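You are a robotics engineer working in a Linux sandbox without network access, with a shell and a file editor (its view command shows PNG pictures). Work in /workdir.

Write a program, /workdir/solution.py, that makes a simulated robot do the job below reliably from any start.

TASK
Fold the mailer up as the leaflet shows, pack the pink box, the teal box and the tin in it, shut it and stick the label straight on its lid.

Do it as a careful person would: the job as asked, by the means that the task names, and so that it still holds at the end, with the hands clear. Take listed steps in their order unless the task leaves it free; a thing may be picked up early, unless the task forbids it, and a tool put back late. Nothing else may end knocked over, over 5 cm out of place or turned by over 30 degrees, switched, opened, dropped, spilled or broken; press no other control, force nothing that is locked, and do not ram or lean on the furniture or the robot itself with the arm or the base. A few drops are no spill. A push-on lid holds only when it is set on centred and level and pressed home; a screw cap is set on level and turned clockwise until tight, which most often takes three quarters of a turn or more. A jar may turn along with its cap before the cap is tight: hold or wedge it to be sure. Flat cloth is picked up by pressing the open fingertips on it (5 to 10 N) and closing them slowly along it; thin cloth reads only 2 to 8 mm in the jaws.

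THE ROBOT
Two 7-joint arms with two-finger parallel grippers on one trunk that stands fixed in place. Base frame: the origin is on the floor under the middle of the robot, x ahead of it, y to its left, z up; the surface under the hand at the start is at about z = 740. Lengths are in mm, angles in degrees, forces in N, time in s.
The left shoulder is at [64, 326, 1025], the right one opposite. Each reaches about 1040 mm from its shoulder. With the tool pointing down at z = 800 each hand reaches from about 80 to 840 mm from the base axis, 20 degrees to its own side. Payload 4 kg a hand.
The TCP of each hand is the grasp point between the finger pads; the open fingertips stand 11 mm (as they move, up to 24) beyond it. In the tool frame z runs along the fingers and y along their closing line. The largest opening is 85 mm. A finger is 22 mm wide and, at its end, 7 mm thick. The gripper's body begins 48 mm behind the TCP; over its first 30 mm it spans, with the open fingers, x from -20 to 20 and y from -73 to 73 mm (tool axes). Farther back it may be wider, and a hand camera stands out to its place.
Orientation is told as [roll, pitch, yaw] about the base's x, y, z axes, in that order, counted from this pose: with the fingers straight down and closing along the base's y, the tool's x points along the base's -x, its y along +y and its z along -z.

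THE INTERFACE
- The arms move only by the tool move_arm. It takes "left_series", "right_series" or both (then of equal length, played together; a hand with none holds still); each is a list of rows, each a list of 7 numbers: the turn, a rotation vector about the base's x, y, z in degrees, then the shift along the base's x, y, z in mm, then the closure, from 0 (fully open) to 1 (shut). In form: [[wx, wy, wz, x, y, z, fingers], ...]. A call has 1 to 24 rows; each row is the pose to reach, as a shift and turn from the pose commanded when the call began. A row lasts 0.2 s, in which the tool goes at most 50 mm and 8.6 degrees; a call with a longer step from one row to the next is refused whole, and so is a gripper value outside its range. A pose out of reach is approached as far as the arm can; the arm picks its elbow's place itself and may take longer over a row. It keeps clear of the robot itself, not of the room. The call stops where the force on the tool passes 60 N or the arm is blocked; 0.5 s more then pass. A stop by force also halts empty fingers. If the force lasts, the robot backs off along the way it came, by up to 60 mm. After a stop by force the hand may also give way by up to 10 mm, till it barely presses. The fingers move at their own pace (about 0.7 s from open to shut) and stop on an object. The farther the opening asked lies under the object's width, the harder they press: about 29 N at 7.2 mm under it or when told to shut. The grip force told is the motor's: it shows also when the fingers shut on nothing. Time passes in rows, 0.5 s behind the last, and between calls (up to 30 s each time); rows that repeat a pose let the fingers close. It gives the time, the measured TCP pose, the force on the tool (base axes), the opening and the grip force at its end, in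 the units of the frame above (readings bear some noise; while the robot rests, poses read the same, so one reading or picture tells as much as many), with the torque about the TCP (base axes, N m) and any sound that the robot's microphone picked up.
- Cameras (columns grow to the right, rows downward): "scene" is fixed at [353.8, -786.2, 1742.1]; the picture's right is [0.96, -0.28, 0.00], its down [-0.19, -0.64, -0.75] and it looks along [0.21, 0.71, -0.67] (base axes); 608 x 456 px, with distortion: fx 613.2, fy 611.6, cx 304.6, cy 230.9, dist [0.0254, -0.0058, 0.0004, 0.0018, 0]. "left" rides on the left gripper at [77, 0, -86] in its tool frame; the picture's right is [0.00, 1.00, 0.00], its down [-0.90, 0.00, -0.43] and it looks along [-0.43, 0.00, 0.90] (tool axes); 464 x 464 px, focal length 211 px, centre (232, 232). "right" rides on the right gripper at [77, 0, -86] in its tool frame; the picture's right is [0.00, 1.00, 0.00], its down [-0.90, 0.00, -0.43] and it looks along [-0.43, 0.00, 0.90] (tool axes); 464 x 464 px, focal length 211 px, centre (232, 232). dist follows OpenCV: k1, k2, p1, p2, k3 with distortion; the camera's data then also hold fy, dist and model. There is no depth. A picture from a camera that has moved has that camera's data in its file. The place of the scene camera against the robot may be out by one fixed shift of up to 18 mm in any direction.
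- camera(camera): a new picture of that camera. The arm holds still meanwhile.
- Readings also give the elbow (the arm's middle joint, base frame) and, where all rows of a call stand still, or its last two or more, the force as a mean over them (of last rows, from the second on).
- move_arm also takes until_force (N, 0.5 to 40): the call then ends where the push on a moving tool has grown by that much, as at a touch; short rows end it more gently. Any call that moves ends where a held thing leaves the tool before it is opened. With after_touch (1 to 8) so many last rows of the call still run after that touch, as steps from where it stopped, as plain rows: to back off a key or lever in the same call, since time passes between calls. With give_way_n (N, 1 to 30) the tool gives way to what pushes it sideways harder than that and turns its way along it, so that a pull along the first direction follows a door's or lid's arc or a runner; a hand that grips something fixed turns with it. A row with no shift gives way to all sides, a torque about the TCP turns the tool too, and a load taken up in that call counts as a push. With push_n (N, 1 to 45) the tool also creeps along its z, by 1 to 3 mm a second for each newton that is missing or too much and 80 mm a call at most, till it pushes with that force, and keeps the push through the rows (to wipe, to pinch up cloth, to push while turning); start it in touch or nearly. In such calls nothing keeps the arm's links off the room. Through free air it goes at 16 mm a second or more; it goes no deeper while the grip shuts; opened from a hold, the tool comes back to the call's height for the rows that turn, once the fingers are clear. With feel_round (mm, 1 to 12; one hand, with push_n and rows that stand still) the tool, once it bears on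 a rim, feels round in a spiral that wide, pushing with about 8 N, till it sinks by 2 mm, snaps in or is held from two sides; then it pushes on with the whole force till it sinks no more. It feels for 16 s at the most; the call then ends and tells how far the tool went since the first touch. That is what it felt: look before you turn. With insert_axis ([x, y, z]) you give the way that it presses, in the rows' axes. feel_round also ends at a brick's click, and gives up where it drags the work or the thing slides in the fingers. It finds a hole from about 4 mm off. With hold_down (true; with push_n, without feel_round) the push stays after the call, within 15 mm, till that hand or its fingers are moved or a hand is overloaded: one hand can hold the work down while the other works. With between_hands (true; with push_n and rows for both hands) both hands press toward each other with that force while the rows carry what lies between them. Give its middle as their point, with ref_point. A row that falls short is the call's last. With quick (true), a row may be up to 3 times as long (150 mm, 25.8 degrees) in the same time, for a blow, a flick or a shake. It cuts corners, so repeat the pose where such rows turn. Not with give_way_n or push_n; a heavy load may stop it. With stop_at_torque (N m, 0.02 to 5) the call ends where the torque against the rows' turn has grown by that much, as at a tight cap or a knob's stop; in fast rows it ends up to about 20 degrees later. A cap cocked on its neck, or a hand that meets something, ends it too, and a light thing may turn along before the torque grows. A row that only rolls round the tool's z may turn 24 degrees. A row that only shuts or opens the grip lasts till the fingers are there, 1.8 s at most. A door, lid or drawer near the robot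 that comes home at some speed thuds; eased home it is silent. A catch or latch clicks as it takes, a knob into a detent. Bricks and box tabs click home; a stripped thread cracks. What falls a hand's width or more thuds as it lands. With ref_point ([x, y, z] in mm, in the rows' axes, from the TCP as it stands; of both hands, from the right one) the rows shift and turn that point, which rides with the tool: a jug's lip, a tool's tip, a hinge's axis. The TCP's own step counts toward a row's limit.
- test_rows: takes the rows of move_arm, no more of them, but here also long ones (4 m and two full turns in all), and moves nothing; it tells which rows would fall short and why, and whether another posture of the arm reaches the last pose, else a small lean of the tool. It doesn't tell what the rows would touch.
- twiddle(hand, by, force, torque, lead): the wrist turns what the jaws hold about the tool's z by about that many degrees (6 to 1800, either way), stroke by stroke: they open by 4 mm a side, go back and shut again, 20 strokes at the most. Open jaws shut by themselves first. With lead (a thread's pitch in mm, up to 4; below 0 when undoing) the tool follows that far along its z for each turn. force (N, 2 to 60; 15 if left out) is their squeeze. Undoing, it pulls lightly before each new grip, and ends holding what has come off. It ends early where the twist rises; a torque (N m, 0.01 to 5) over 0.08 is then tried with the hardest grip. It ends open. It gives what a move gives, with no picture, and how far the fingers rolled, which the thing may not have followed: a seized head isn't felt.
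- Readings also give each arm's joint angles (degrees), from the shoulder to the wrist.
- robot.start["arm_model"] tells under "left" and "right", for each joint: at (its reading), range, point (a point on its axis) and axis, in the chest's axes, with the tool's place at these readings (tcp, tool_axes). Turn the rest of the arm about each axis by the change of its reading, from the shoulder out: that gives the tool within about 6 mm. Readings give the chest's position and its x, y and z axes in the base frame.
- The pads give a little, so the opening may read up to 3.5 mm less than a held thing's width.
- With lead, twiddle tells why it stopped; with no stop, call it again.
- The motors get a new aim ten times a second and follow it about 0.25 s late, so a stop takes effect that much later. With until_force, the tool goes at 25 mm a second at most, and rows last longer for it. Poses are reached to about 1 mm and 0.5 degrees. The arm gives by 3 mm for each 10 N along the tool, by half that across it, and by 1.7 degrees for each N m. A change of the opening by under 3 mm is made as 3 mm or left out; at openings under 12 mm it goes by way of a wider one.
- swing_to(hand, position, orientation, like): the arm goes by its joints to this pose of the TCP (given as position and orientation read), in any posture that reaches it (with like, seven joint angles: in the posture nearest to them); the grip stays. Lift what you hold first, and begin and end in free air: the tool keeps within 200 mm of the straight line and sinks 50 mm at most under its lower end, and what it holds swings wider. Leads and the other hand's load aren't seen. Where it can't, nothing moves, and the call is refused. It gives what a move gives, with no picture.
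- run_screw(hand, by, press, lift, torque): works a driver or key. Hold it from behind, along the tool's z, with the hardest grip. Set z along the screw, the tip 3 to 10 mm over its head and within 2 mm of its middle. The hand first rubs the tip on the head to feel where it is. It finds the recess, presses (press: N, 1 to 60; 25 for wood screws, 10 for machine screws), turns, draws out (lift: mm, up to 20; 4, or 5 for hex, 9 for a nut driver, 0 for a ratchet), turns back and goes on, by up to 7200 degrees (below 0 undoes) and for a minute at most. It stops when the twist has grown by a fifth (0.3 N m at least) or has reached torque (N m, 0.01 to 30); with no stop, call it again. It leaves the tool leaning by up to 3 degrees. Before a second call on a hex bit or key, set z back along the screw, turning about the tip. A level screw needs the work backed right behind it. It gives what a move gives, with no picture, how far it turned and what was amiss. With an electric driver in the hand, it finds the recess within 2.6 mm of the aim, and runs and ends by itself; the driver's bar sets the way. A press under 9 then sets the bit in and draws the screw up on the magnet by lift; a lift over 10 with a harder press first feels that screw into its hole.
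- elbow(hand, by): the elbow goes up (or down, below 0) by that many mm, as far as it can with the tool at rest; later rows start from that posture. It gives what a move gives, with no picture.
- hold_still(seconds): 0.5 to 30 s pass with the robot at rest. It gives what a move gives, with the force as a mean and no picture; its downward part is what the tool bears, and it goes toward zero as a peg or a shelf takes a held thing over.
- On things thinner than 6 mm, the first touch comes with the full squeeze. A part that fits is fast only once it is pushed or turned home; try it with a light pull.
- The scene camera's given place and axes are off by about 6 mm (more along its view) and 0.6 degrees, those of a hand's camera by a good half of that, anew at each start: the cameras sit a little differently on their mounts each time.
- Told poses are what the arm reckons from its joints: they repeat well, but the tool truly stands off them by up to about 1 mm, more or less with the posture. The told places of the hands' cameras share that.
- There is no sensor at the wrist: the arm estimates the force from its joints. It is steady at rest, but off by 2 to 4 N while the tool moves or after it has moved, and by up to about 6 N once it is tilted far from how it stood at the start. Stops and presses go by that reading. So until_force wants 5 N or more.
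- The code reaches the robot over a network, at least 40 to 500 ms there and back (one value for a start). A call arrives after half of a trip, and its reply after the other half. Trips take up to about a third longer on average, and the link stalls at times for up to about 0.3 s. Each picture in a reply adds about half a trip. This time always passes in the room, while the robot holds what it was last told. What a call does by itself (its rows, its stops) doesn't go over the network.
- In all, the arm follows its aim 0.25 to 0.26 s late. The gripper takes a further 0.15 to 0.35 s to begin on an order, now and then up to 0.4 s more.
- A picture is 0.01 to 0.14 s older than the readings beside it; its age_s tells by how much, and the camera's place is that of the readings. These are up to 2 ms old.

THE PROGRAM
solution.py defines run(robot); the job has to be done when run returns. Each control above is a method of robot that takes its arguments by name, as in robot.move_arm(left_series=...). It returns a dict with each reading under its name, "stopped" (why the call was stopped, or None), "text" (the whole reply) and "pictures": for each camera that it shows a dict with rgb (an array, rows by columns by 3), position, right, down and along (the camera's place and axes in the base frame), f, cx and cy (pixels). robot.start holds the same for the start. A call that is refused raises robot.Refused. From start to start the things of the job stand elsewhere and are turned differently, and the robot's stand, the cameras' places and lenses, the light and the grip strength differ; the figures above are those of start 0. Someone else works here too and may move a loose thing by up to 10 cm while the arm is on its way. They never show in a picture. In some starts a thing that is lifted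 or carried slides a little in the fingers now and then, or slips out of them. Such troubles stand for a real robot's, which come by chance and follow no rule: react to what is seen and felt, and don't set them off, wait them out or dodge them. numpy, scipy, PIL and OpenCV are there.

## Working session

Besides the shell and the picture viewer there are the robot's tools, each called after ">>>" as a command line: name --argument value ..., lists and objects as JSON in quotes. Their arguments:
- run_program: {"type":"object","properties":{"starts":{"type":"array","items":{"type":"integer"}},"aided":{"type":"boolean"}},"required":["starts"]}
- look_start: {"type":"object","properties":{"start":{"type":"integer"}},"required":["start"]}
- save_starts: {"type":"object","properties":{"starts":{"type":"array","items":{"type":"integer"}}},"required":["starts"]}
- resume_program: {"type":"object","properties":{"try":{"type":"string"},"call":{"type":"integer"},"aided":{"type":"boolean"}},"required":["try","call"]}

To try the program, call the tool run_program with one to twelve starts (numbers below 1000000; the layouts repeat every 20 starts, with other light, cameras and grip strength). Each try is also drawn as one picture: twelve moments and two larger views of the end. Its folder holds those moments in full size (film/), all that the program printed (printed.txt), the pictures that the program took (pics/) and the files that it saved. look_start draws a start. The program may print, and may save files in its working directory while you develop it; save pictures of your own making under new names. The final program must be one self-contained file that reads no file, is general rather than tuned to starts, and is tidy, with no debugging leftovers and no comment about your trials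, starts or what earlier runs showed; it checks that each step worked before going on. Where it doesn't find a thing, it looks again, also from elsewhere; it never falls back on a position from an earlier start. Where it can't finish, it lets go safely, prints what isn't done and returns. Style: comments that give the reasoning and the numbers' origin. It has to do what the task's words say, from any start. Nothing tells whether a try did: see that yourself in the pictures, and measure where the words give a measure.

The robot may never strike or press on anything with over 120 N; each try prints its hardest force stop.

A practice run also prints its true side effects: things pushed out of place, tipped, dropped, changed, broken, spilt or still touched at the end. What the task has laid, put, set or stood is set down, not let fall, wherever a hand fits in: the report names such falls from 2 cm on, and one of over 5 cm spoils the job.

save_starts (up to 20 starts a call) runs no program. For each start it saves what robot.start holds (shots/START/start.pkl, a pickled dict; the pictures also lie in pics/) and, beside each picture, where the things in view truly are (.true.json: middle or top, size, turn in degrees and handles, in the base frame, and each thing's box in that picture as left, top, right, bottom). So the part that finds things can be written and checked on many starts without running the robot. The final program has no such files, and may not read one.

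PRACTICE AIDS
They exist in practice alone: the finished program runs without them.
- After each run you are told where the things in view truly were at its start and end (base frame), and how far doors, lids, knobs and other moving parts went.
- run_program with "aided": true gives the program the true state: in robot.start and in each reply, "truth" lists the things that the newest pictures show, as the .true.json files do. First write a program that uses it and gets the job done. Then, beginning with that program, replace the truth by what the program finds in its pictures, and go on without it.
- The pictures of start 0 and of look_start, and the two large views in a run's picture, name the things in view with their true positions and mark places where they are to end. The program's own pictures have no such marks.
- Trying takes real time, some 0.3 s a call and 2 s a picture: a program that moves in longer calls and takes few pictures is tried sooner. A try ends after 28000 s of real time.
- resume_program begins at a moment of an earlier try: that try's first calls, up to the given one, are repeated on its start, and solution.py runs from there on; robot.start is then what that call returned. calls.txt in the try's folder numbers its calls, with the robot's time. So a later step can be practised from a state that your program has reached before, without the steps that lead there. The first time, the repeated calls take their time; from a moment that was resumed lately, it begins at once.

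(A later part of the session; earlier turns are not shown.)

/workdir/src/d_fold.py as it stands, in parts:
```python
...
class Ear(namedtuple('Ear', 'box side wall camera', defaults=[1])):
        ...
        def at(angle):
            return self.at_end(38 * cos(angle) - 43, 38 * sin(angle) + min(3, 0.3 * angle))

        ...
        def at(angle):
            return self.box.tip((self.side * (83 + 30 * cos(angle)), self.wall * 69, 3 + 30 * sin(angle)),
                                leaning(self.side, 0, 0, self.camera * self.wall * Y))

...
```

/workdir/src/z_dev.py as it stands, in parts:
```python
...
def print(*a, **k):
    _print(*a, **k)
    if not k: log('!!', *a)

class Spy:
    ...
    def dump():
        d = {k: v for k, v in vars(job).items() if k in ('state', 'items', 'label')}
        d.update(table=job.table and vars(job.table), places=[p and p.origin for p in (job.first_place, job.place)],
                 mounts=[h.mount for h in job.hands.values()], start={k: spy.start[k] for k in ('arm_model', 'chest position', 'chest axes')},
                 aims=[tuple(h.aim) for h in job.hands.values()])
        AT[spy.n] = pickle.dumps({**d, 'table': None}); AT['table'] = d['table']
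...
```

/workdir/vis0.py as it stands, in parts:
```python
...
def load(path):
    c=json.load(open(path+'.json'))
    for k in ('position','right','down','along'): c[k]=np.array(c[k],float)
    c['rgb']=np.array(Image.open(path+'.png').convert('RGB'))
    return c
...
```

```bash
cd /workdir && for s in 0 1 2 3 4 5 6 7 12 15; do mkdir -p fix/start$s; python3 - <<EOF
import pickle
A=pickle.load(open('runs/060_start$s/at.pkl','rb')); k=min(k for k in A if k!='table'); pickle.dump({**pickle.loads(A[k]),'table':A['table']},open('fix/start$s/at.pkl','wb'))
EOF
done; echo 3; sed -n '/== pack/,/stop #213/p' runs/060_start3/log.txt | cut -c1-330; echo 5; sed -n '/== lay_out/,/== raise_back/p' runs/060_start5/log.txt | grep -v "stop #3[2-9]" | cut -c1-260; echo 2;  sed -n '/^shut the lid/,$p' runs/060_start2/log.txt | cut -c1-200; echo 7; sed -n '/goal/,/== raise_back/p' runs/060_start7/log.txt | head -20 | cut -c1-200
```

```text
3
== pack () #202 t=558
pack the pink box #203
   swing left #205
  pink box #210 639,404,-138 err 1.2,1.0,0.0
   stop #211 None ['left hand out of reach, approached as far as the arm can: row 7 (row 7: joint 6, 7 at its end (1 is at the shoulder); short by 18.0 mm and 9.0 degrees)']
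!! While trying to pack the pink box: a pose was out of reach
   stop #213 None ['left hand out of reach, approached as far as the arm can: row 2 (row 2: joint 6, 7 at its end (1 is at the shoulder); short by 9.0 mm and 0.0 degrees)']
5
== lay_out () #19 t=55
   swing right #21
move the pink box aside #22
   swing right #26
  pink box #29 592,330,-145 err 2.2,3.7,2.6
   stop #30 None ['left hand out of reach, approached as far as the arm can: row 7 (row 7: joint 6, 7 at its end (1 is at the shoulder); short by 5.0 mm and 3.0 degrees)']
!! While trying to move the pink box aside: a pose was out of reach
  pink box #34 592,330,-145 err 1.9,2.7,3.3
move the pink box aside #35
!! While trying to move the pink box aside: a pose was out of reach
  pink box #40 592,330,-145 err 1.4,2.4,3.6
move the pink box aside #41
   swing left #43
  pink box #48 592,330,-145 err 2.4,3.5,2.1
   grip the pink box 41.5
   grip the pink box 40.8
   stop #53 stopped in row 1 (left hand): the held thing left the tool; the commanded pose is now the measured one []
!! While trying to move the pink box aside: stopped in row 1 (left hand): the held thing left the tool; the commanded pose is now the measured one
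  pink box #60 571,342,-143 err 2.3,3.4,2.0
move the tin aside #61
  tin #63 482,245,82 err 2.3,0.5,24.8
   grip the tin 30.5
!! While trying to move the tin aside: the left hand missed the tin (its jaws read 30.5 mm)
  tin #70 512,337,78 err 2.6,1.3,31.8
  goal [520.  10.]
  ear left (-1, -1, 1) 11 of 11
drag the mailer #71
   swing right #73
   grip the ear 3.2
   stop #81 None ['right hand out of reach, approached as far as the arm can: row 1 (row 1: the arm would meet the other arm; short by 13.0 mm and 0.0 degrees)']
!! While trying to drag the mailer: a pose was out of reach
  look #90 t=213 q=0.92 587,100,-142 err -0.6,0.3,0.2  lfe=40(42)
  ear left (-1, -1, 1) 11 of 11
drag the mailer #91
   swing left #95
   grip the ear 2.8
  look #103 t=254 q=0.82 521,10,-88 err 0.9,-0.5,-0.2  lfe=43(45)
== raise_back_wall () #103 t=254
2
shut the lid #282
  look #291 t=877 q=0.95 587,23,-83 err -1.4,-0.7,-0.1  l=83(92) tf=91(88)
shut the lid #291
  look #300 t=901 q=0.97 585,21,-84 err -1.4,-0.5,-0.2  l=86(92) tf=89(88)
  look #304 t=906 q=0.89 585,21,-84 err -0.9,-1.0,-0.4  l=86(92?)
== stick_label () #304 t=906
move the label #304
  label #306 543,-398,-62 err 0.6,0.9,-0.1
  label grip right LabelGrip(skew=-15, camera=1)
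   in hand [ 3.7 -4.5  0. ] -4.7 0.79
  look #326 t=963 q=0.96 585,21,-84 err -0.5,-1.5,-0.3 
  on lid 588,2,-82 err -0.7,-2.3,0.5 tilt 2 (array([20. ,  0.8,  0. ]), np.float64(2.8))
   swing right #329
  look #336 t=1000 q=0.80 586,21,-84 err 3.5,0.4,0.0 
  on lid 589,3,-82 err 0.5,0.4,0.5 tilt 3 (array([17.9, -1.9,  0. ]), np.float64(2.5))
!! The mailer is folded, packed, shut and labelled.
end 337 1004.6
7
  goal [523.  10.]
  ear left (1, 1, 1) 31 of 31
drag the mailer #50
   swing left #54
   grip the ear 0.0
!! While trying to drag the mailer: the left hand missed the ear (its jaws read 0.0 mm)
  look #68 t=175 q=0.74 629,-142,118 err -2.3,0.3,0.5  rbe=-2(0)
  ear left (1, 1, 1) 31 of 31
drag the mailer #69
   grip the ear 0.0
!! While trying to drag the mailer: the left hand missed the ear (its jaws read 0.0 mm)
  look #85 t=211 q=0.76 629,-142,118 err -2.3,-0.0,0.5  rbe=-2(0)
  ear left (1, 1, 1) 31 of 31
drag the mailer #86
   grip the ear 3.1
  look #102 t=262 q=0.87 520,8,-90 err -1.6,-0.5,0.5  rbe=14(15)
== raise_back_wall () #102 t=262
  goal [565.  10.]
  ear left (-1, -1, 1) 3 of 3
drag the mailer #131
```

```bash
cd /workdir && python3 - <<'EOF'
import pickle,cv2,numpy as np
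ims=[]
for r in ('060_start2','060_start1','060_start5'):
    S=pickle.load(open(f'runs/{r}/shots.pkl','rb')); L=[s for s in S if s['tag']=='move the label']
    print(r,[(s['n'],s['cam'][0],s['truth'].get('label feeder',{}).get('centre'),s['truth'].get('label feeder',{}).get('n'),s['truth']['label']['centre'],s['truth']['label']['yaw'],s['truth']['label']['tilt']) for s in L[:4]])
    for s in L[1:4]:
        im=cv2.resize(s['pic']['rgb'][:400],None,fx=0.92,fy=0.92); cv2.putText(im,f"{r} {s['n']} {s['cam']}",(4,14),0,0.5,(255,255,0),1); ims.append(im)
cv2.imwrite('v/m1.png',np.vstack([np.hstack(ims[i:i+3]) for i in (0,3,6)])[...,::-1])
EOF
```

```text
060_start2 [(306, 'r', [590.0, -374.0, 777.0], 306, [543.0, -398.0, 816.0], -62.0, 0), (316, 'l', [518.0, -404.0, 809.0], 313, [595.0, 5.0, 834.0], -81.0, 35), (325, 'l', [518.0, -404.0, 809.0], 313, [588.0, 2.0, 790.0], -82.0, 2), (326, 'r', [518.0, -404.0, 809.0], 313, [588.0, 2.0, 790.0], -82.0, 2)]
060_start1 [(287, 'r', [623.0, -342.0, 777.0], 287, [570.0, -342.0, 816.0], -90.0, 0), (299, 'r', [623.0, -342.0, 777.0], 296, [600.0, 21.0, 835.0], -87.0, 35), (308, 'l', [623.0, -342.0, 777.0], 296, [506.0, 129.0, 959.0], -175.0, 57), (309, 'r', [623.0, -342.0, 777.0], 296, [506.0, 129.0, 959.0], -175.0, 58)]
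060_start5 [(319, 'r', [577.0, -381.0, 777.0], 319, [529.0, -360.0, 816.0], -113.0, 0), (329, 'r', [570.0, -374.0, 777.0], 326, [592.0, -6.0, 831.0], -88.0, 36), (338, 'l', [570.0, -374.0, 777.0], 326, [515.0, 180.0, 748.0], 13.0, 168), (339, 'r', [570.0, -374.0, 777.0], 326, [518.0, 182.0, 740.0], 6.0, 180)]
```

View /workdir/v/m1.png

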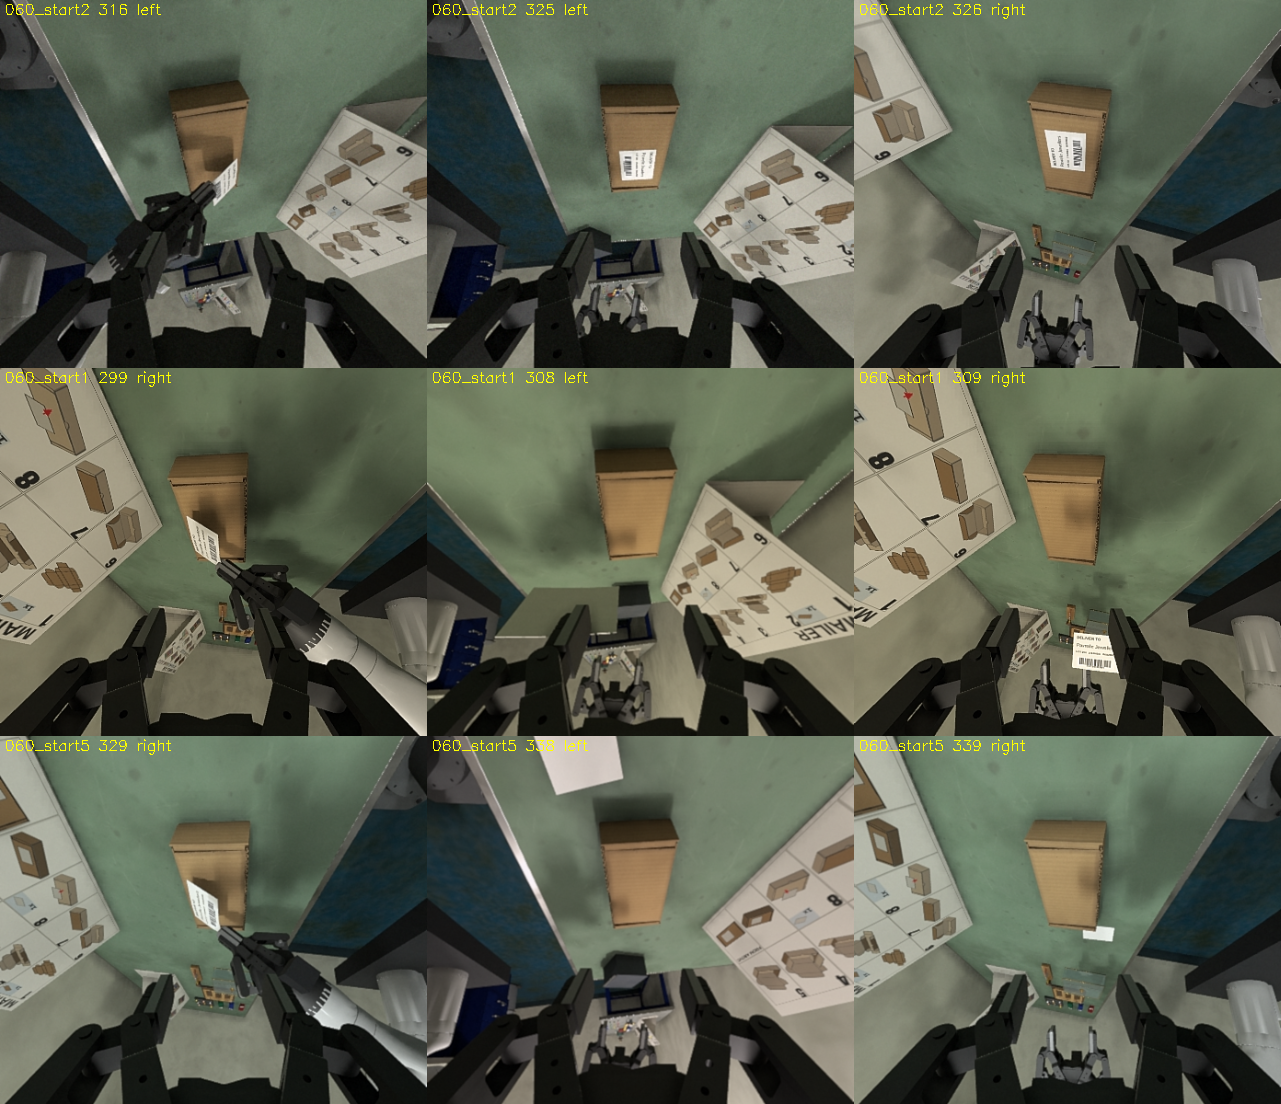

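```bash
cd /workdir && ls -t exp | head -30; grep -l "label" runs/0[2-5]*/printed.txt | tr '\n' ' '; for r in $(grep -il "peel\|pull" runs/0[2-5]*/printed.txt | tail -4); do echo "== $r"; head -c 1500 $r; done
```

```text
e41.py
e40.py
e39.py
e38.py
e37.py
e36.py
e35.py
e34.py
e33.py
e32.py
e31.py
e30.py
e29.py
e28.py
e27.py
e26.py
e25.py
e24.py
e23.py
e22.py
e21.py
e20.py
e19.py
e18.py
e17.py
e16.py
e15.py
e14.py
e13.py
e12.py
runs/045_start18/printed.txt runs/046_start18/printed.txt runs/047_start18/printed.txt runs/048_start18/printed.txt runs/049_start18/printed.txt runs/050_start18/printed.txt runs/051_start18/printed.txt runs/053_start1/printed.txt runs/053_start18/printed.txt runs/053_start6/printed.txt runs/054_start1/printed.txt runs/054_start18/printed.txt runs/054_start6/printed.txt == runs/046_start18/printed.txt
  reposture right -2 -> -8 [ 16.  31.  27. 126.  33. -53.  63.]
at t688 label (array([ 0.,  0., 76.]), 0, 0) tip [ 14.5 -21.9  75.3] F [-0.5  5.6  0.7] gap 22.4
shut t690 label (array([ 0.,  0., 78.]), 0, 0) tip [ 14.5 -21.6  79. ] F [-0.3  5.7  5.6] gap 0.8
pull3 t691 label (array([ 0.,  0., 78.]), 0, 0) tip [ 14.5 -21.6  78.9] F [-0.  11.5  3.6] gap 0.8
pull6 t692 label (array([ 0.,  0., 78.]), 0, 0) tip [ 14.6 -21.6  79.2] F [ 0.6 17.6  1.4] gap 0.4
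```

```bash
cd /workdir && for r in 047 048 049 050 051; do echo "== $r"; grep -v "reposture\|plan" runs/${r}_start18/printed.txt | sed 's/array//g; s/  */ /g' | cut -c1-120 | head -22; done; tail -42 exp/e39.py | cut -c1-200
```

```text
== 047
p20 t691 label (([ 0., 0., 79.]), 0, 0) tip [ 14.3 -21.3 79.1] F [-1.3 5.6 5.4] gap 0.8
a40 t693 label (([ 0., 0., 82.]), 0, 0) tip [ 14.7 -19.3 83. ] F [0.7 3.9 4.4] gap 0.8
a60 t695 label (([-1. , 0.3, 84. ]), 0, 0) tip [ 15. -16. 86.] F [-0.1 1.3 3.8] gap 0.4
a80 t697 label (([-1.9, 0.6, 85. ]), 0, 0) tip [ 15.2 -11.9 87.7] F [-0.7 -1.9 5.7] gap 0.4
d14 t698 label (([-1.9, 0.6, 85. ]), 0, 0) tip [ 15.2 -11.6 87.6] F [-0.4 -3.6 3.5] gap 0.4
d16 t699 label (([-1.9, 0.6, 85. ]), 0, 0) tip [ 15.2 -11.4 87.4] F [ 0.1 -3.4 1.5] gap 0.4
d19 t700 label (([-1.9, 0.6, 85. ]), 0, 0) tip [ 15.1 -10.4 87.6] F [-0.4 -5.8 -0.8] gap 0.8
d22 t701 label (([-1.9, 0.6, 85. ]), 0, 0) tip [15.4 -9.5 87.8] F [-0. -5.6 -1.9] gap 1.2
d26 t702 label (([-2.9, 0.8, 85. ]), 0, 0) tip [15.3 -8.2 87.7] F [ 1. -6.1 -5.8] gap 1.6
d32 t704 label (([-2.1, 3.7, 89. ]), 0, 2) tip [15.3 -3.8 92.7] F [-0.7 -6.6 -6.2] gap 2.0
d40 t705 label (([-2.6, 9.1, 95. ]), 0, 6) tip [15.3 1.6 99.3] F [-0.7 -7.1 -5.9] gap 2.4
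d50 t706 label (([ -2.9, 15.4, 102. ]), 0, 10) tip [ 15.1 9.6 107.8] F [-1.9 -7.1 -5.4] gap 2.4
d60 t708 label (([ -1.9, 22.4, 108. ]), 1, 14) tip [ 14.9 15. 115.3] F [-0.4 -5.7 -4.8] gap 2.0
d80 t710 label (([ -2.3, 31.9, 116. ]), 0, 20) tip [ 14.3 19.7 125.6] F [ -0.3 3.2 -15.4] gap 0.4
== 048
p12 t691 label (([ 0., 0., 77.]), 0, 0) tip [ 14.6 -21.7 77.7] F [-1.2 7. 6.5] gap 0.8
k3 t692 label (([ 0., 0., 77.]), 0, 0) tip [ 14.6 -21.8 77.3] F [-1.6 13.2 5.8] gap 0.8
k6 t693 label (([ 0., 0., 77.]), 0, 0) tip [ 14.5 -21.9 77.3] F [ 0.6 20.1 4.6] gap 0.8
k8 t694 label (([ 0., 0., 77.]), 0, 0) tip [ 14.5 -22.5 76.9] F [ 0.5 22.9 4.6] gap 0.8
k10 t695 label (([ 0.4, -2.2, 76. ]), 0, 2) tip [ 14.4 -24.4 76.4] F [ 1.9 23.1 3.4] gap 0.8
k12 t696 label (([ 0.1, -3.2, 76. ]), 0, 3) tip [ 14.5 -25.9 76.2] F [ 2.1 24. 3.5] gap 0.8
k14 t697 label (([ 0.5, -5.4, 75. ]), 0, 4) tip [ 14.3 -28.2 75.5] F [ 1.5 23.4 3.9] gap 0.8
k17 t698 label (([ 0.4, -9.5, 75. ]), 0, 7) tip [ 14.1 -31.9 75.2] F [ 1.1 23.1 2.5] gap 0.8
k20 t699 label (([ 1.1, -10.7, 76. ]), -2, 0) tip [ 13.7 -34. 75. ] F [ 0.3 22.5 4.9] gap 1.2
k25 t700 label (([ 0.9, -14.8, 75. ]), -4, 0) tip [ 12.6 -39.7 74. ] F [-1.1 21.6 5.4] gap 1.6
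k32 t702 label (([ 0.8, -19. , 74. ]), -6, 0) tip [ 11.7 -46.8 72.7] F [-0.5 22.1 5.3] gap 1.2
k45 t703 label (([ 2.2, -28.7, 73. ]), -7, 0) tip [ 12.9 -59. 70.1] F [-1.5 23.5 5.1] gap 0.4
== 049
at t687 label (([ 0., 0., 76.]), 0, 0) tip [ 15.5 -22. 78.2] F [1.1 5.6 1.3] gap 22.4
12 t688 label (([ 0., 0., 77.]), 0, 0) tip [ 15.6 -21.6 81.1] F [0.3 6.4 0.9] gap 12.4
shut t691 label (([ 0., 0., 80.]), 0, 0) tip [ 15.6 -21.7 81.2] F [-0.2 7.4 0.4] gap 0.8
up2 t692 label (([ 0., 0., 81.]), 0, 0) tip [ 15.7 -20.9 83. ] F [-0.7 7.6 -5.3] gap 1.2
up4 t693 label (([ 0., 0., 81.]), 0, 0) tip [ 15.6 -20.6 83.8] F [-1. 9.7 -6.9] gap 1.6
up6 t694 label (([ 0., 0., 82.]), 0, 0) tip [ 15.9 -20.1 84.7] F [-0.6 9.4 -8.7] gap 1.6
up9 t695 label (([ 0., 0., 82.]), 0, 0) tip [ 15.6 -19.3 86.1] F [ 0.1 11.9 -11.5] gap 2.0
up13 t696 label (([-0.3, -1. , 83. ]), 1, 0) tip [ 15.7 -19.6 89.1] F [ -0. 13.7 -12.4] gap 2.0
up20 t697 label (([-1.2, -0.7, 87. ]), 0, 1) tip [ 15.2 -19.3 94.6] F [ -0.7 14.3 -14.7] gap 0.8
== 050
shut t689 label (([ 0., 0., 79.]), 0, 0) tip [ 33.3 -20.7 79.5] F [0.9 6.2 1. ] gap 0.4
60 t691 label (([-1. , 0.3, 84. ]), 0, 0) tip [ 32.7 -15.9 85.9] F [1.1 0.4 0.8] gap 0.4
up2 t692 label (([-1. , 0.3, 84. ]), 0, 0) tip [ 32.8 -15.8 85.8] F [ 0.7 3.6 -1.7] gap 0.4
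up4 t693 label (([-1. , 0.3, 84. ]), 0, 0) tip [ 32.8 -16. 85.9] F [ 0.8 6.9 -5. ] gap 0.4
up7 t694 label (([-1. , 0.3, 84. ]), 0, 0) tip [ 32.7 -16.7 86.3] F [ 1. 9.4 -8.2] gap 0.8
up10 t695 label (([-1.1, -3.8, 88. ]), 0, 15) tip [ 32.8 -20.5 93.8] F [ 0.8 3. -0.8] gap 0.4
hold t702 FW=89 BW=91 LID=91 lOW=89 lWT=94 lWG=97 rWT=90 rIW=89 |l [-51.6 6. 83.4] F[-5. -1. 14.]
up4 t703 label (([-1. , 0.3, 84. ]), 0, 0) tip [ 32.3 -16. 86.4] F [ 0.1 2.6 -6.7] gap 0.4
up8 t704 label (([-1.9, 0.6, 85. ]), 0, 0) tip [ 31.1 -15. 88.4] F [ -0.8 3.7 -12.8] gap 1.2
up12 t705 label (([-2.9, 0.8, 87. ]), 0, 0) tip [ 29.8 -14.6 91.3] F [ -1.8 5.5 -16.3] gap 2.0
up16 t707 label (([ 1.4, 4.8, 91. ]), -5, 19) tip [ 33.1 -15.5 101.1] F [ 1.3 3.8 -0.4] gap 0.4
up20 t708 label (([ 2.3, 4.5, 93. ]), -6, 25) tip [ 33.3 -15.8 105.1] F [ 1.2 3. -0.2] gap 0.4
up24 t709 label (([ 1.1, 3.8, 95. ]), -6, 31) tip [ 32.5 -15.9 109.5] F [ 0.8 2.3 -0.3] gap 0.4
up28 t710 label (([ 2.1, 3.6, 97. ]), -6, 36) tip [ 32.7 -15.7 113.1] F [ 0.3 2.6 -0.5] gap 0.4
up34 t711 label (([ 2.7, 2.3, 100. ]), -7, 46) tip [ 32.5 -16.3 119. ] F [-0.2 2.5 -0.5] gap 0.4
up42 t713 label (([ 2.9, -0.8, 104. ]), -4, 57) tip [ 32.5 -16.5 127.2] F [0.6 1.9 0.1] gap 0.4
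up52 t714 label (([ 3.3, -3. , 112. ]), -1, 63) tip [ 32.8 -15.9 137.6] F [ 0. 1.9 -0.3] gap 0.4
up64 t716 label (([ 3.3, -3. , 124. ]), -1, 63) tip [ 32.8 -15.7 149.2] F [ 1.1 2.5 -0.4] gap 0.4
== 051
swing right [-18. 22. -37. 96. 14. 66. -22.] [-17. 22. -35. 96. 14. 66. -22.]
at label (0.0, 0.0, 76.0, 0, 0) tip [-31.2 -21.5 78.2] F [1.4 3.1 1.1] gap 23.6
shut label (0.0, 1.0, 80.0, 0, 0) tip [-31.1 -20.5 80.9] F [0.1 2.8 0.3] gap 0.4
68 label (1.0, 4.0, 85.0, 0, 0) tip [-31. -14.8 86.7] F [-1. 1.2 0.4] gap 0.4
up3 label (1.0, 4.0, 85.0, 0, 0) tip [-31.1 -14.6 86.9] F [ 1.9 2.7 -2. ] gap 0.4
up5 label (1.0, 3.0, 87.0, 1, 11) tip [-31.3 -15.6 90.8] F [0.7 4.1 1.1] gap 0.4
free label (0.0, -35.0, 133.0, -2, 71) tip [-31.2 -42. 154.4] F [ 0.2 3.9 -0.8] gap 0.4
over label (-1.0, -1.0, 94.0, -1, 35) tip [-32. -18.7 108.5] F [0.4 6.3 1. ] gap 0.4
over label (-1.0, -2.0, 94.0, -1, 35) tip [-31.8 -19. 108.6] F [ 0.4 4.6 -0.8] gap 0.4
down label (-1.0, 3.0, 60.0, 2, 10) tip [-31.7 -19. 63.9] F [-0.4 3.8 0.9] gap 0.4
press t722 M[610, -2, 741],-88,0 FW=89 BW=91 LID=92 TK=88 lWG=97 rWG=97 |l [-31.7 -18.8 64.3] F[0. 5. 0.] |r [20.8 16.2 
open label (0.0, 3.0, 61.0, 2, 14) tip [-31.6 -16.6 68.3] F [ 0.4 5.1 -0.6] gap 10.0
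back3 label (0.0, 2.0, 61.0, 2, 16) tip [-32.8 -19.4 69.8] F [-0.2 6.4 0.8] gap 10.0
back6 label (0.0, 2.0, 60.0, 2, 13) tip [-35.1 -22. 70.8] F [-1.5 5.5 -0.5] gap 10.0
back10 label (-1.0, 2.0, 53.0, 2, 6) tip [-37.1 -24.4 72.6] F [-0.3 3.7 -0.3] gap 10.0
back16 label (-1.0, 2.0, 53.0, 2, 6) tip [-40.2 -28.9 75.5] F [-0.8 5.6 0.3] gap 10.0
back40 label (-1.0, 2.0, 53.0, 2, 6) tip [-52.1 -47. 85.2] F [-1.8 3.4 -0.4] gap 10.0
end label (-1.0, 2.0, 50.0, 2, 3) tip [-51.7 -42.1 145.2] F [-1. 2.5 -0.2] gap 10.0
 t734 M[611, -2, 741],-88,0 FW=89 BW=91 LID=92 TK=88 lWG=97 rWG=97
def run(robot):
    b=Bot(robot); M=Frame([610,-2,740],-88); L=Frame([673,-331,740],-74)
    b.go('left',sidehold(M,-1,5),sidehold(M,-1,120))
    X=15; h='right'; Y=-22
    approach(b,h,[labp(L,X,-60,85,22),labp(L,X,Y,75.5,22),labp(L,X,-80,130,0)],z=900)
    b.go(h,labp(L,X,-45,77,22),labp(L,X,Y,78,22),step=8); labst(b,'at',L)
    b.go(h,labp(L,X,Y,81,12),*wait(2)); labst(b,'12',L)
    b.go(h,labp(L,X,Y,81.5,0),*wait(4)); labst(b,'shut',L)
    for d in (2,4,6,9,13,20,30):
        b.go(h,labp(L,X,Y,81.5+d,0),step=3); labst(b,'up%d'%d,L)
        if d in (6,13,30): b.pic(h)
        if np.linalg.norm(b.force(h))>20: return
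```

```bash
cd /workdir && wc -l src/*.py && cat src/a_base.py src/b_robot.py
```

```text
  184 src/a_base.py
  240 src/b_robot.py
  310 src/c_sight.py
  331 src/d_fold.py
  113 src/e_move.py
   58 src/f_items.py
  102 src/g_label.py
  353 src/h_job.py
  118 src/z_dev.py
   42 src/z_tools.py
 1851 total
"""Fold a roll-end mailer, pack it, shut it and label it, with two arms.

The hand cameras fit a jointed model of the mailer to its outline against the table.
Every step starts from such a fit, and the next fit tells whether it worked or has to
be done again. Lengths are in mm, angles in degrees, forces in N.

The mailer's own frame has its origin under the middle of the floor panel, x along
the box's length, y toward the lid and z up. The work is done with y pointing away
from the robot, so that each hand has one end of the box to itself.
"""
from collections import namedtuple
from contextlib import suppress
from itertools import chain, product

import cv2
import numpy as np
from scipy.ndimage import map_coordinates
from scipy.spatial.transform import Rotation

TABLE = 740.0
LEFT, RIGHT = -1, 1     # sign of the mailer's x on that side
FRONT, BACK = -1, 1     # sign of the mailer's y at that wall
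SQUARE = -90.0          # the mailer's yaw with its front wall toward the robot
X, Y, Z = np.eye(3)


class Trouble(Exception):
    """A step could not be carried through."""


# ------------------------------------------------------------------------ geometry

def vec(*values):
    return np.array(values, float)


def unit(v):
    return np.asarray(v, float) / np.linalg.norm(v)


def sin(degrees):
    return np.sin(np.radians(degrees))


def cos(degrees):
    return np.cos(np.radians(degrees))


def wrap(degrees, period=360):
    return (degrees + period / 2) % period - period / 2


def spin(rotvec):
    """Rotation matrix of a rotation vector in degrees."""
    return cv2.Rodrigues(np.radians(np.asarray(rotvec, float)))[0]


def spin_of(R):
    return Rotation.from_matrix(R).as_rotvec(degrees=True)


def tool(z, x):
    """Tool axes: fingers along z, camera as nearly toward x as that allows."""
    z = unit(z)
    x = unit(x - np.dot(x, z) * z)
    return np.c_[x, np.cross(z, x), z]


def leaning(side, out, front, camera=-Y):
    """A tool that points down, its top leaning out to one side and to the front."""
    return spin(X * front) @ tool((-side * sin(out), 0, -cos(out)), camera)


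def pinching(along, across, slant, camera=1):
    """Jaws flat on a flap that runs `along`, coming at its edge `slant` toward `across`."""
    return tool(-along * cos(slant) - across * sin(slant),
                camera * (along * sin(slant) - across * cos(slant)))


def tip_reach(gap):
    """How far the fingertips stand beyond the TCP: they swing on links 57 mm long."""
    return np.sqrt(57.15 ** 2 - (gap / 2 - 5.5) ** 2) - 32.7


class Pose(namedtuple('Pose', 'p R gap')):
    """Place and axes of the TCP, and the opening of the jaws."""

    def opened(self, gap):
        return self._replace(gap=gap)

    def backed(self, distance):
        return self._replace(p=self.p - self.R[:, 2] * distance)

    def raised(self, distance):
        return self._replace(p=self.p + Z * distance)

    def above(self, height):
        return self.raised(max(0, TABLE + height - self.p[2]))


class Frame:
    def __init__(self, origin, R):
        self.origin, self.R = np.asarray(origin, float), R

    @classmethod
    def on_table(cls, x, y, yaw):
        return cls((x, y, TABLE), spin(Z * yaw))

    def at(self, points):
        return np.asarray(points, float) @ self.R.T + self.origin

    def local(self, points):
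        return (np.asarray(points, float) - self.origin) @ self.R

    def shifted(self, *offset):
        return Frame(self.at(offset), self.R)

    def hinged(self, pivot, rotvec):
        """This frame turned about a line through `pivot`, both given in its own axes."""
        R = spin(rotvec)
        return Frame(self.at(pivot - R @ pivot), self.R @ R)

    def tip(self, point, R, gap=0, spot=(0, 0, 0)):
        """The pose that puts the middle of the fingertips, or a `spot` off it, at `point`."""
        R = self.R @ R
        return Pose(self.at(point) - R @ (Z * tip_reach(gap) + spot), R, gap)

    def pad(self, point, R, gap, toward, ahead=0):
        """The same for the end of one pad: that of the finger on the side `toward`."""
        return self.tip(point, R, gap, (0, np.sign(R[:, 1] @ toward) * gap / 2, ahead))


def sweep(pose_at, *keys, step=6):
    """Poses from the first key (left out) through the others, at most `step` apart."""
    keys = [np.atleast_1d(key).astype(float) for key in keys]
    poses = []
    for a, b in zip(keys, keys[1:]):
        n = max(1, int(np.ceil(np.abs(b - a).max() / step)))
        poses += [pose_at(*(a + (b - a) * k / n)) for k in range(1, n + 1)]
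    return poses


def rows_through(start, poses, step=48, turn=8.4):
    """Cut the way into rows within the interface's limits (50 mm, 8.6 or, rolling, 24 degrees)."""
    rows = []
    for goal in poses:
        shift, rotvec = goal.p - start.p, spin_of(goal.R @ start.R.T)
        rolls = np.linalg.norm(shift) + np.linalg.norm(np.cross(rotvec, start.R[:, 2])) < 1e-3
        n = max(np.linalg.norm(shift) / step, np.linalg.norm(rotvec) / (23 if rolls else turn))
        n = max(1, int(np.ceil(n - 1e-6)))
        rows += [Pose(start.p + shift * k / n, spin(rotvec * k / n) @ start.R, goal.gap)
                 for k in range(1, n + 1)]
        start = goal
    return rows


def lean_and_heading(R):
    """Split tool axes into a lean from the vertical (a rotation vector) and the camera's heading."""
    axis = np.cross(-Z, R[:, 2])
    size = np.linalg.norm(axis)
    lean = axis / max(size, 1e-9) * np.degrees(np.arctan2(size, -R[2, 2]))
    camera = spin(-lean) @ R[:, 0]
    return lean, np.degrees(np.arctan2(camera[1], camera[0]))


def upright(heading):
    return tool(-Z, vec(cos(heading), sin(heading), 0))


def crossing(start, goal, long_way=False):
    """From one pose to another in free air. Large turns are made first, on the spot."""
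    (lean0, heading0), (lean1, heading1) = lean_and_heading(start.R), lean_and_heading(goal.R)
    change = wrap(heading1 - heading0)
    if long_way:
        change -= 360 * np.sign(change)
    poses = []
    if abs(change) > 60:
        poses = [Pose(start.p, spin(lean0) @ upright(heading0 + change * k / 4), goal.gap)
                 for k in range(1, 5)]
        heading0, change = heading0 + change, 0
    n = max(1, int(np.ceil((abs(change) + np.linalg.norm(lean1 - lean0)) / 25)))
    return poses + [Pose(start.p + (goal.p - start.p) * k / n,
                         spin(lean0 + (lean1 - lean0) * k / n) @ upright(heading0 + change * k / n),
                         goal.gap) for k in range(1, n + 1)]
# ----------------------------------------------------------------------- the robot

CLEAR = 235         # a TCP this high passes over the upright lid, which ends at 188
ALOFT = 300         # from here the arm may swing by its joints, which dips the tool by up to 50
ROOM = 14           # degrees that every joint should keep from its stops
HOME = vec(-25, 14, -42, 90, 10, 80, -17)   # elbow up and out, every joint far from its stops
TOOL_DOWN = np.diag([-1.0, 1.0, -1.0])


class Arm:
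    """The arm's kinematics, to tell beforehand whether a step would run a joint into its stop."""

    def __init__(self, start, name):
        model = start['arm_model'][name]
        chest, axes = np.array(start['chest position']), np.array(start['chest axes'])
        self.rest = np.array(model['at'])
        self.low, self.high = np.array(model['range'], float).T
        self.low[3] += 10   # a nearly straight elbow has no strength and follows poorly
        self.points = np.array(model['point']) @ axes + chest
        self.axes = np.array([unit(a) for a in np.array(model['axis']) @ axes])
        self.tcp = np.array(model['tcp']) @ axes + chest
        self.R = Rotation.from_matrix((np.array(model['tool_axes']) @ axes).T).as_matrix()

    def forward(self, joints):
        R, t = np.eye(3), np.zeros(3)
        points, axes = np.zeros((7, 3)), np.zeros((7, 3))
        for i, change in enumerate(joints - self.rest):
            points[i], axes[i] = R @ self.points[i] + t, R @ self.axes[i]
            R = R @ spin(self.axes[i] * change)
            t = points[i] - R @ self.points[i]
        return R @ self.tcp + t, R @ self.R, points, axes

    def solve(self, joints, pose, rounds=10):
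        """The nearest joint angles that give the pose (damped least squares), or None."""
        for _ in range(rounds):
            p, R, points, axes = self.forward(joints)
            error = np.r_[(pose.p - p) / 300, cv2.Rodrigues(pose.R @ R.T)[0].ravel()]
            if np.abs(error).max() < 2e-3:
                return joints
            J = np.vstack([np.cross(axes, p - points).T / 300, axes.T])
            change = J.T @ np.linalg.solve(J @ J.T + 1e-3 * np.eye(6), error)
            joints = joints + np.degrees(change * min(1, 0.4 / np.abs(change).max()))
        return None

    def room(self, joints, start, poses):
        """The least distance of any joint from a stop, on the way and on rising from its end."""
        least = 90.0
        for pose in rows_through(start, [*poses, self.lifted(poses[-1], ALOFT)], 70, 17):
            joints = self.solve(joints, pose)
            if joints is None:
                return -90.0
            least = min(least, (joints - self.low).min(), (self.high - joints).min())
            if least < -10:
                break
        return least

    def stretch(self, pose):
        """From the shoulder to the wrist, which lies 310 mm behind the TCP. The arm is 735 mm long."""
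        return pose.backed(310).p - self.points[1]

    def lifted(self, pose, height):
        """The pose at that height; far out, the tool has to lean toward the shoulder for it."""
        if pose.p[2] >= TABLE + height:
            return pose
        pose = pose.above(height)
        for _ in range(20):
            if np.linalg.norm(self.stretch(pose)) > 700:
                pose = pose._replace(R=spin(2 * unit(np.cross(pose.R[:, 2], self.stretch(pose)))) @ pose.R)
        return pose

    def hop(self, start, goal, height, back=0, long_way=False):
        """Rise to `height`, cross over, and come down; the last `back` mm run along the fingers."""
        rise, near = self.lifted(start, height), goal.backed(back)
        poses = [rise] + crossing(rise, self.lifted(near, height), long_way) + [near, goal]
        return [b for a, b in zip([start] + poses, poses)
                if b.gap != a.gap or not (np.allclose(a.p, b.p) and np.allclose(a.R, b.R))] or [goal]

    def postures(self, pose):
        """Joint angles for the pose: elbow more or less out to its own side, wrist either way."""
        found = []
        for out in (15, 45, 75):
            for wrist in ((0, 70, -90), (0, 70, 90), (120, -70, 0), (-120, -70, 0)):
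                joints = self.solve(np.r_[-0.5 * out, 25 + 0.6 * out, -out, 95, wrist], pose, 40)
                if joints is not None:
                    joints = wrap(joints)
                    inside = min((joints - self.low).min(), (self.high - joints).min()) > 8
                    if inside and not any(np.abs(joints - q).max() < 12 for q in found):
                        found.append(joints)
        return found


class Hand:
    def __init__(self, rig, name, side):
        self.rig, self.name, self.side = rig, name, side
        self.arm = Arm(rig.robot.start, name)
        self.aim = self.pose        # the pose last commanded; rows count from it
        self.mount = np.zeros(6)    # shift and turn of the camera off its told place

    def read(self, what):
        return np.array(self.rig.reading[f'{self.name}_{what}'], float)

    @property
    def gap(self):
        return float(self.read('finger_gap'))

    @property
    def pose(self):
        R = Rotation.from_euler('xyz', self.read('orientation'), degrees=True).as_matrix()
        return Pose(self.read('position'), R @ TOOL_DOWN, min(85.0, self.gap))

    def go(self, *poses, step=48, turn=8.4, **options):
        return self.rig.play({self: rows_through(self.aim, poses, step, turn)}, **options)

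    def plans(self, poses, height=CLEAR, back=0):
        """(room, way to the first pose) for turning the short and the long way round."""
        for long_way in (False, True):
            way = self.arm.hop(self.aim, poses[0], height, back, long_way)
            yield self.arm.room(self.read('joint angles'), self.aim, way + poses[1:]), way

    def way_to(self, poses, height=CLEAR, back=0):
        """A way to the first pose from which the others can be followed; may change posture."""
        for changed in (False, True):
            best = (-np.inf, None)
            for room, way in self.plans(poses, height, back):
                if room >= ROOM:
                    return way
                best = max(best, (room, way), key=lambda plan: plan[0])
            if changed or not self.change_posture(poses, height, back, best[0] + 4):
                break
        if best[0] < 1:
            raise Trouble(f'the {self.name} arm cannot reach')
        return best[1]

    def best_room(self, poses, height=CLEAR):
        """The room that `reach` could get for these poses, in this posture or another."""
        if any(np.linalg.norm(self.arm.stretch(pose)) > 735 for pose in poses):
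            return -90.0
        room = max(room for room, _ in self.plans(poses, height))
        return room if room >= ROOM else max([room] + [r for r, _ in self.better_postures(poses, height)])

    def reach(self, poses, height=CLEAR, back=0):
        self.go(*self.way_to(poses, height, back))

    def station(self, R):
        """Where the arm changes posture: its wrist before the shoulder, the TCP above everything."""
        wrist = self.arm.points[1] + vec(380, 0, 0)
        wrist[1] = -self.side * 280
        p = wrist + 310 * R[:, 2]
        return Pose(vec(p[0], p[1], TABLE + 330), R, self.aim.gap)

    def better_postures(self, poses, height=CLEAR, back=0):
        """(room, joint angles) at the station, the best first; a short swing counts for a little."""
        station, now = self.station(poses[0].R), self.read('joint angles')
        way = self.arm.hop(station, poses[0], height, back) + poses[1:]
        rated = [(self.arm.room(q, station, way), q) for q in self.arm.postures(station)]
        return sorted(rated, key=lambda r: np.abs(r[1] - now).max() / 30 - min(r[0], 30))

    def change_posture(self, poses, height, back, needed):
        choices = [q for room, q in self.better_postures(poses, height, back) if room > max(needed, 1)]
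        if choices:
            self.go(self.arm.lifted(self.aim, ALOFT))
        return any(self.swing(self.station(poses[0].R), joints) for joints in choices)

    def swing(self, pose, joints):
        angles = Rotation.from_matrix(pose.R @ TOOL_DOWN).as_euler('xyz', degrees=True)
        try:
            self.rig.reading = self.rig.robot.swing_to(
                hand=self.name, position=pose.p.tolist(), orientation=angles.tolist(),
                like=joints.tolist())
        except self.rig.robot.Refused:
            return False
        self.aim = self.pose.opened(self.aim.gap)
        return True

    def parking(self):
        """Out on the hand's own side, clear of the other arm's work."""
        return Pose(vec(470, -self.side * 360, TABLE + ALOFT), upright(lean_and_heading(self.aim.R)[1]), 60)

    def withdraw(self):
        """Let go of whatever the jaws are on, and back out along the fingers."""
        loose = self.pose.opened(min(85, self.gap + 16))
        for poses in ([loose] * 5, [loose.backed(50)], [self.arm.lifted(loose.backed(50), CLEAR)]):
            with suppress(Trouble):
                self.go(*poses, step=20)

    def picture(self):
        return View(self.rig.robot.camera(camera=self.name)['pictures'][self.name], self)


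class Rig:
    def __init__(self, robot):
        self.robot, self.reading = robot, robot.start
        self.hands = {LEFT: Hand(self, 'left', LEFT), RIGHT: Hand(self, 'right', RIGHT)}
        self.clicks = 0

    def together(self, poses_of, step=48, turn=8.4):
        """Move both hands at once; `poses_of` gives the poses for a side."""
        return self.play({hand: rows_through(hand.aim, poses_of(side), step, turn)
                          for side, hand in self.hands.items()})

    def send(self, sides, pose_of):
        """Bring these hands through free air, each to its pose, at the same time."""
        hands = [self.hands[side] for side in sides]
        ways = {hand: hand.way_to([pose_of(hand)]) for hand in hands}
        self.play({hand: rows_through(hand.aim, way) for hand, way in ways.items()})

    def pause(self, seconds):
        self.reading = self.robot.hold_still(seconds=seconds)

    def play(self, rows, carrying=False, **options):
        """Send the rows, 24 to a call. Returns whether `until_force` ended them at a touch."""
        length = max(map(len, rows.values()))
        rows = {hand: r + r[-1:] * (length - len(r)) for hand, r in rows.items()}
        while any(rows.values()):
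            series = {f'{hand.name}_series':
                      [[*spin_of(row.R @ hand.aim.R.T).tolist(), *(row.p - hand.aim.p).tolist(),
                        float(1 - row.gap / 85)] for row in r[:24]] for hand, r in rows.items()}
            try:
                self.reading = self.robot.move_arm(**series, **options)
            except self.robot.Refused as refusal:
                raise Trouble(f'a move was refused: {refusal}')
            stopped, short = self.reading['stopped'], 'out of reach' in self.reading['text']
            self.clicks += 'click' in str(self.reading.get('heard'))
            if not (stopped or short):
                for hand, r in rows.items():
                    hand.aim, rows[hand] = r[:24][-1], r[24:]
                continue
            row = int(stopped.split('row ')[1].split()[0]) if 'row ' in (stopped or '') else 1
            for hand, r in rows.items():
                hand.aim = hand.pose.opened(r[min(row, len(r)) - 1].gap)
            if stopped and 'left the tool' in stopped and not carrying:
                # Card that slides out between two fingers counts as let go; that is no fault.
                rows = {hand: rows_through(hand.aim, r[row - 1:]) for hand, r in rows.items()}
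                return self.play(rows, **options)
            if stopped and 'until_force' in options and 'left the tool' not in stopped:
                return True
            raise Trouble(stopped or 'a pose was out of reach')
        return False
```

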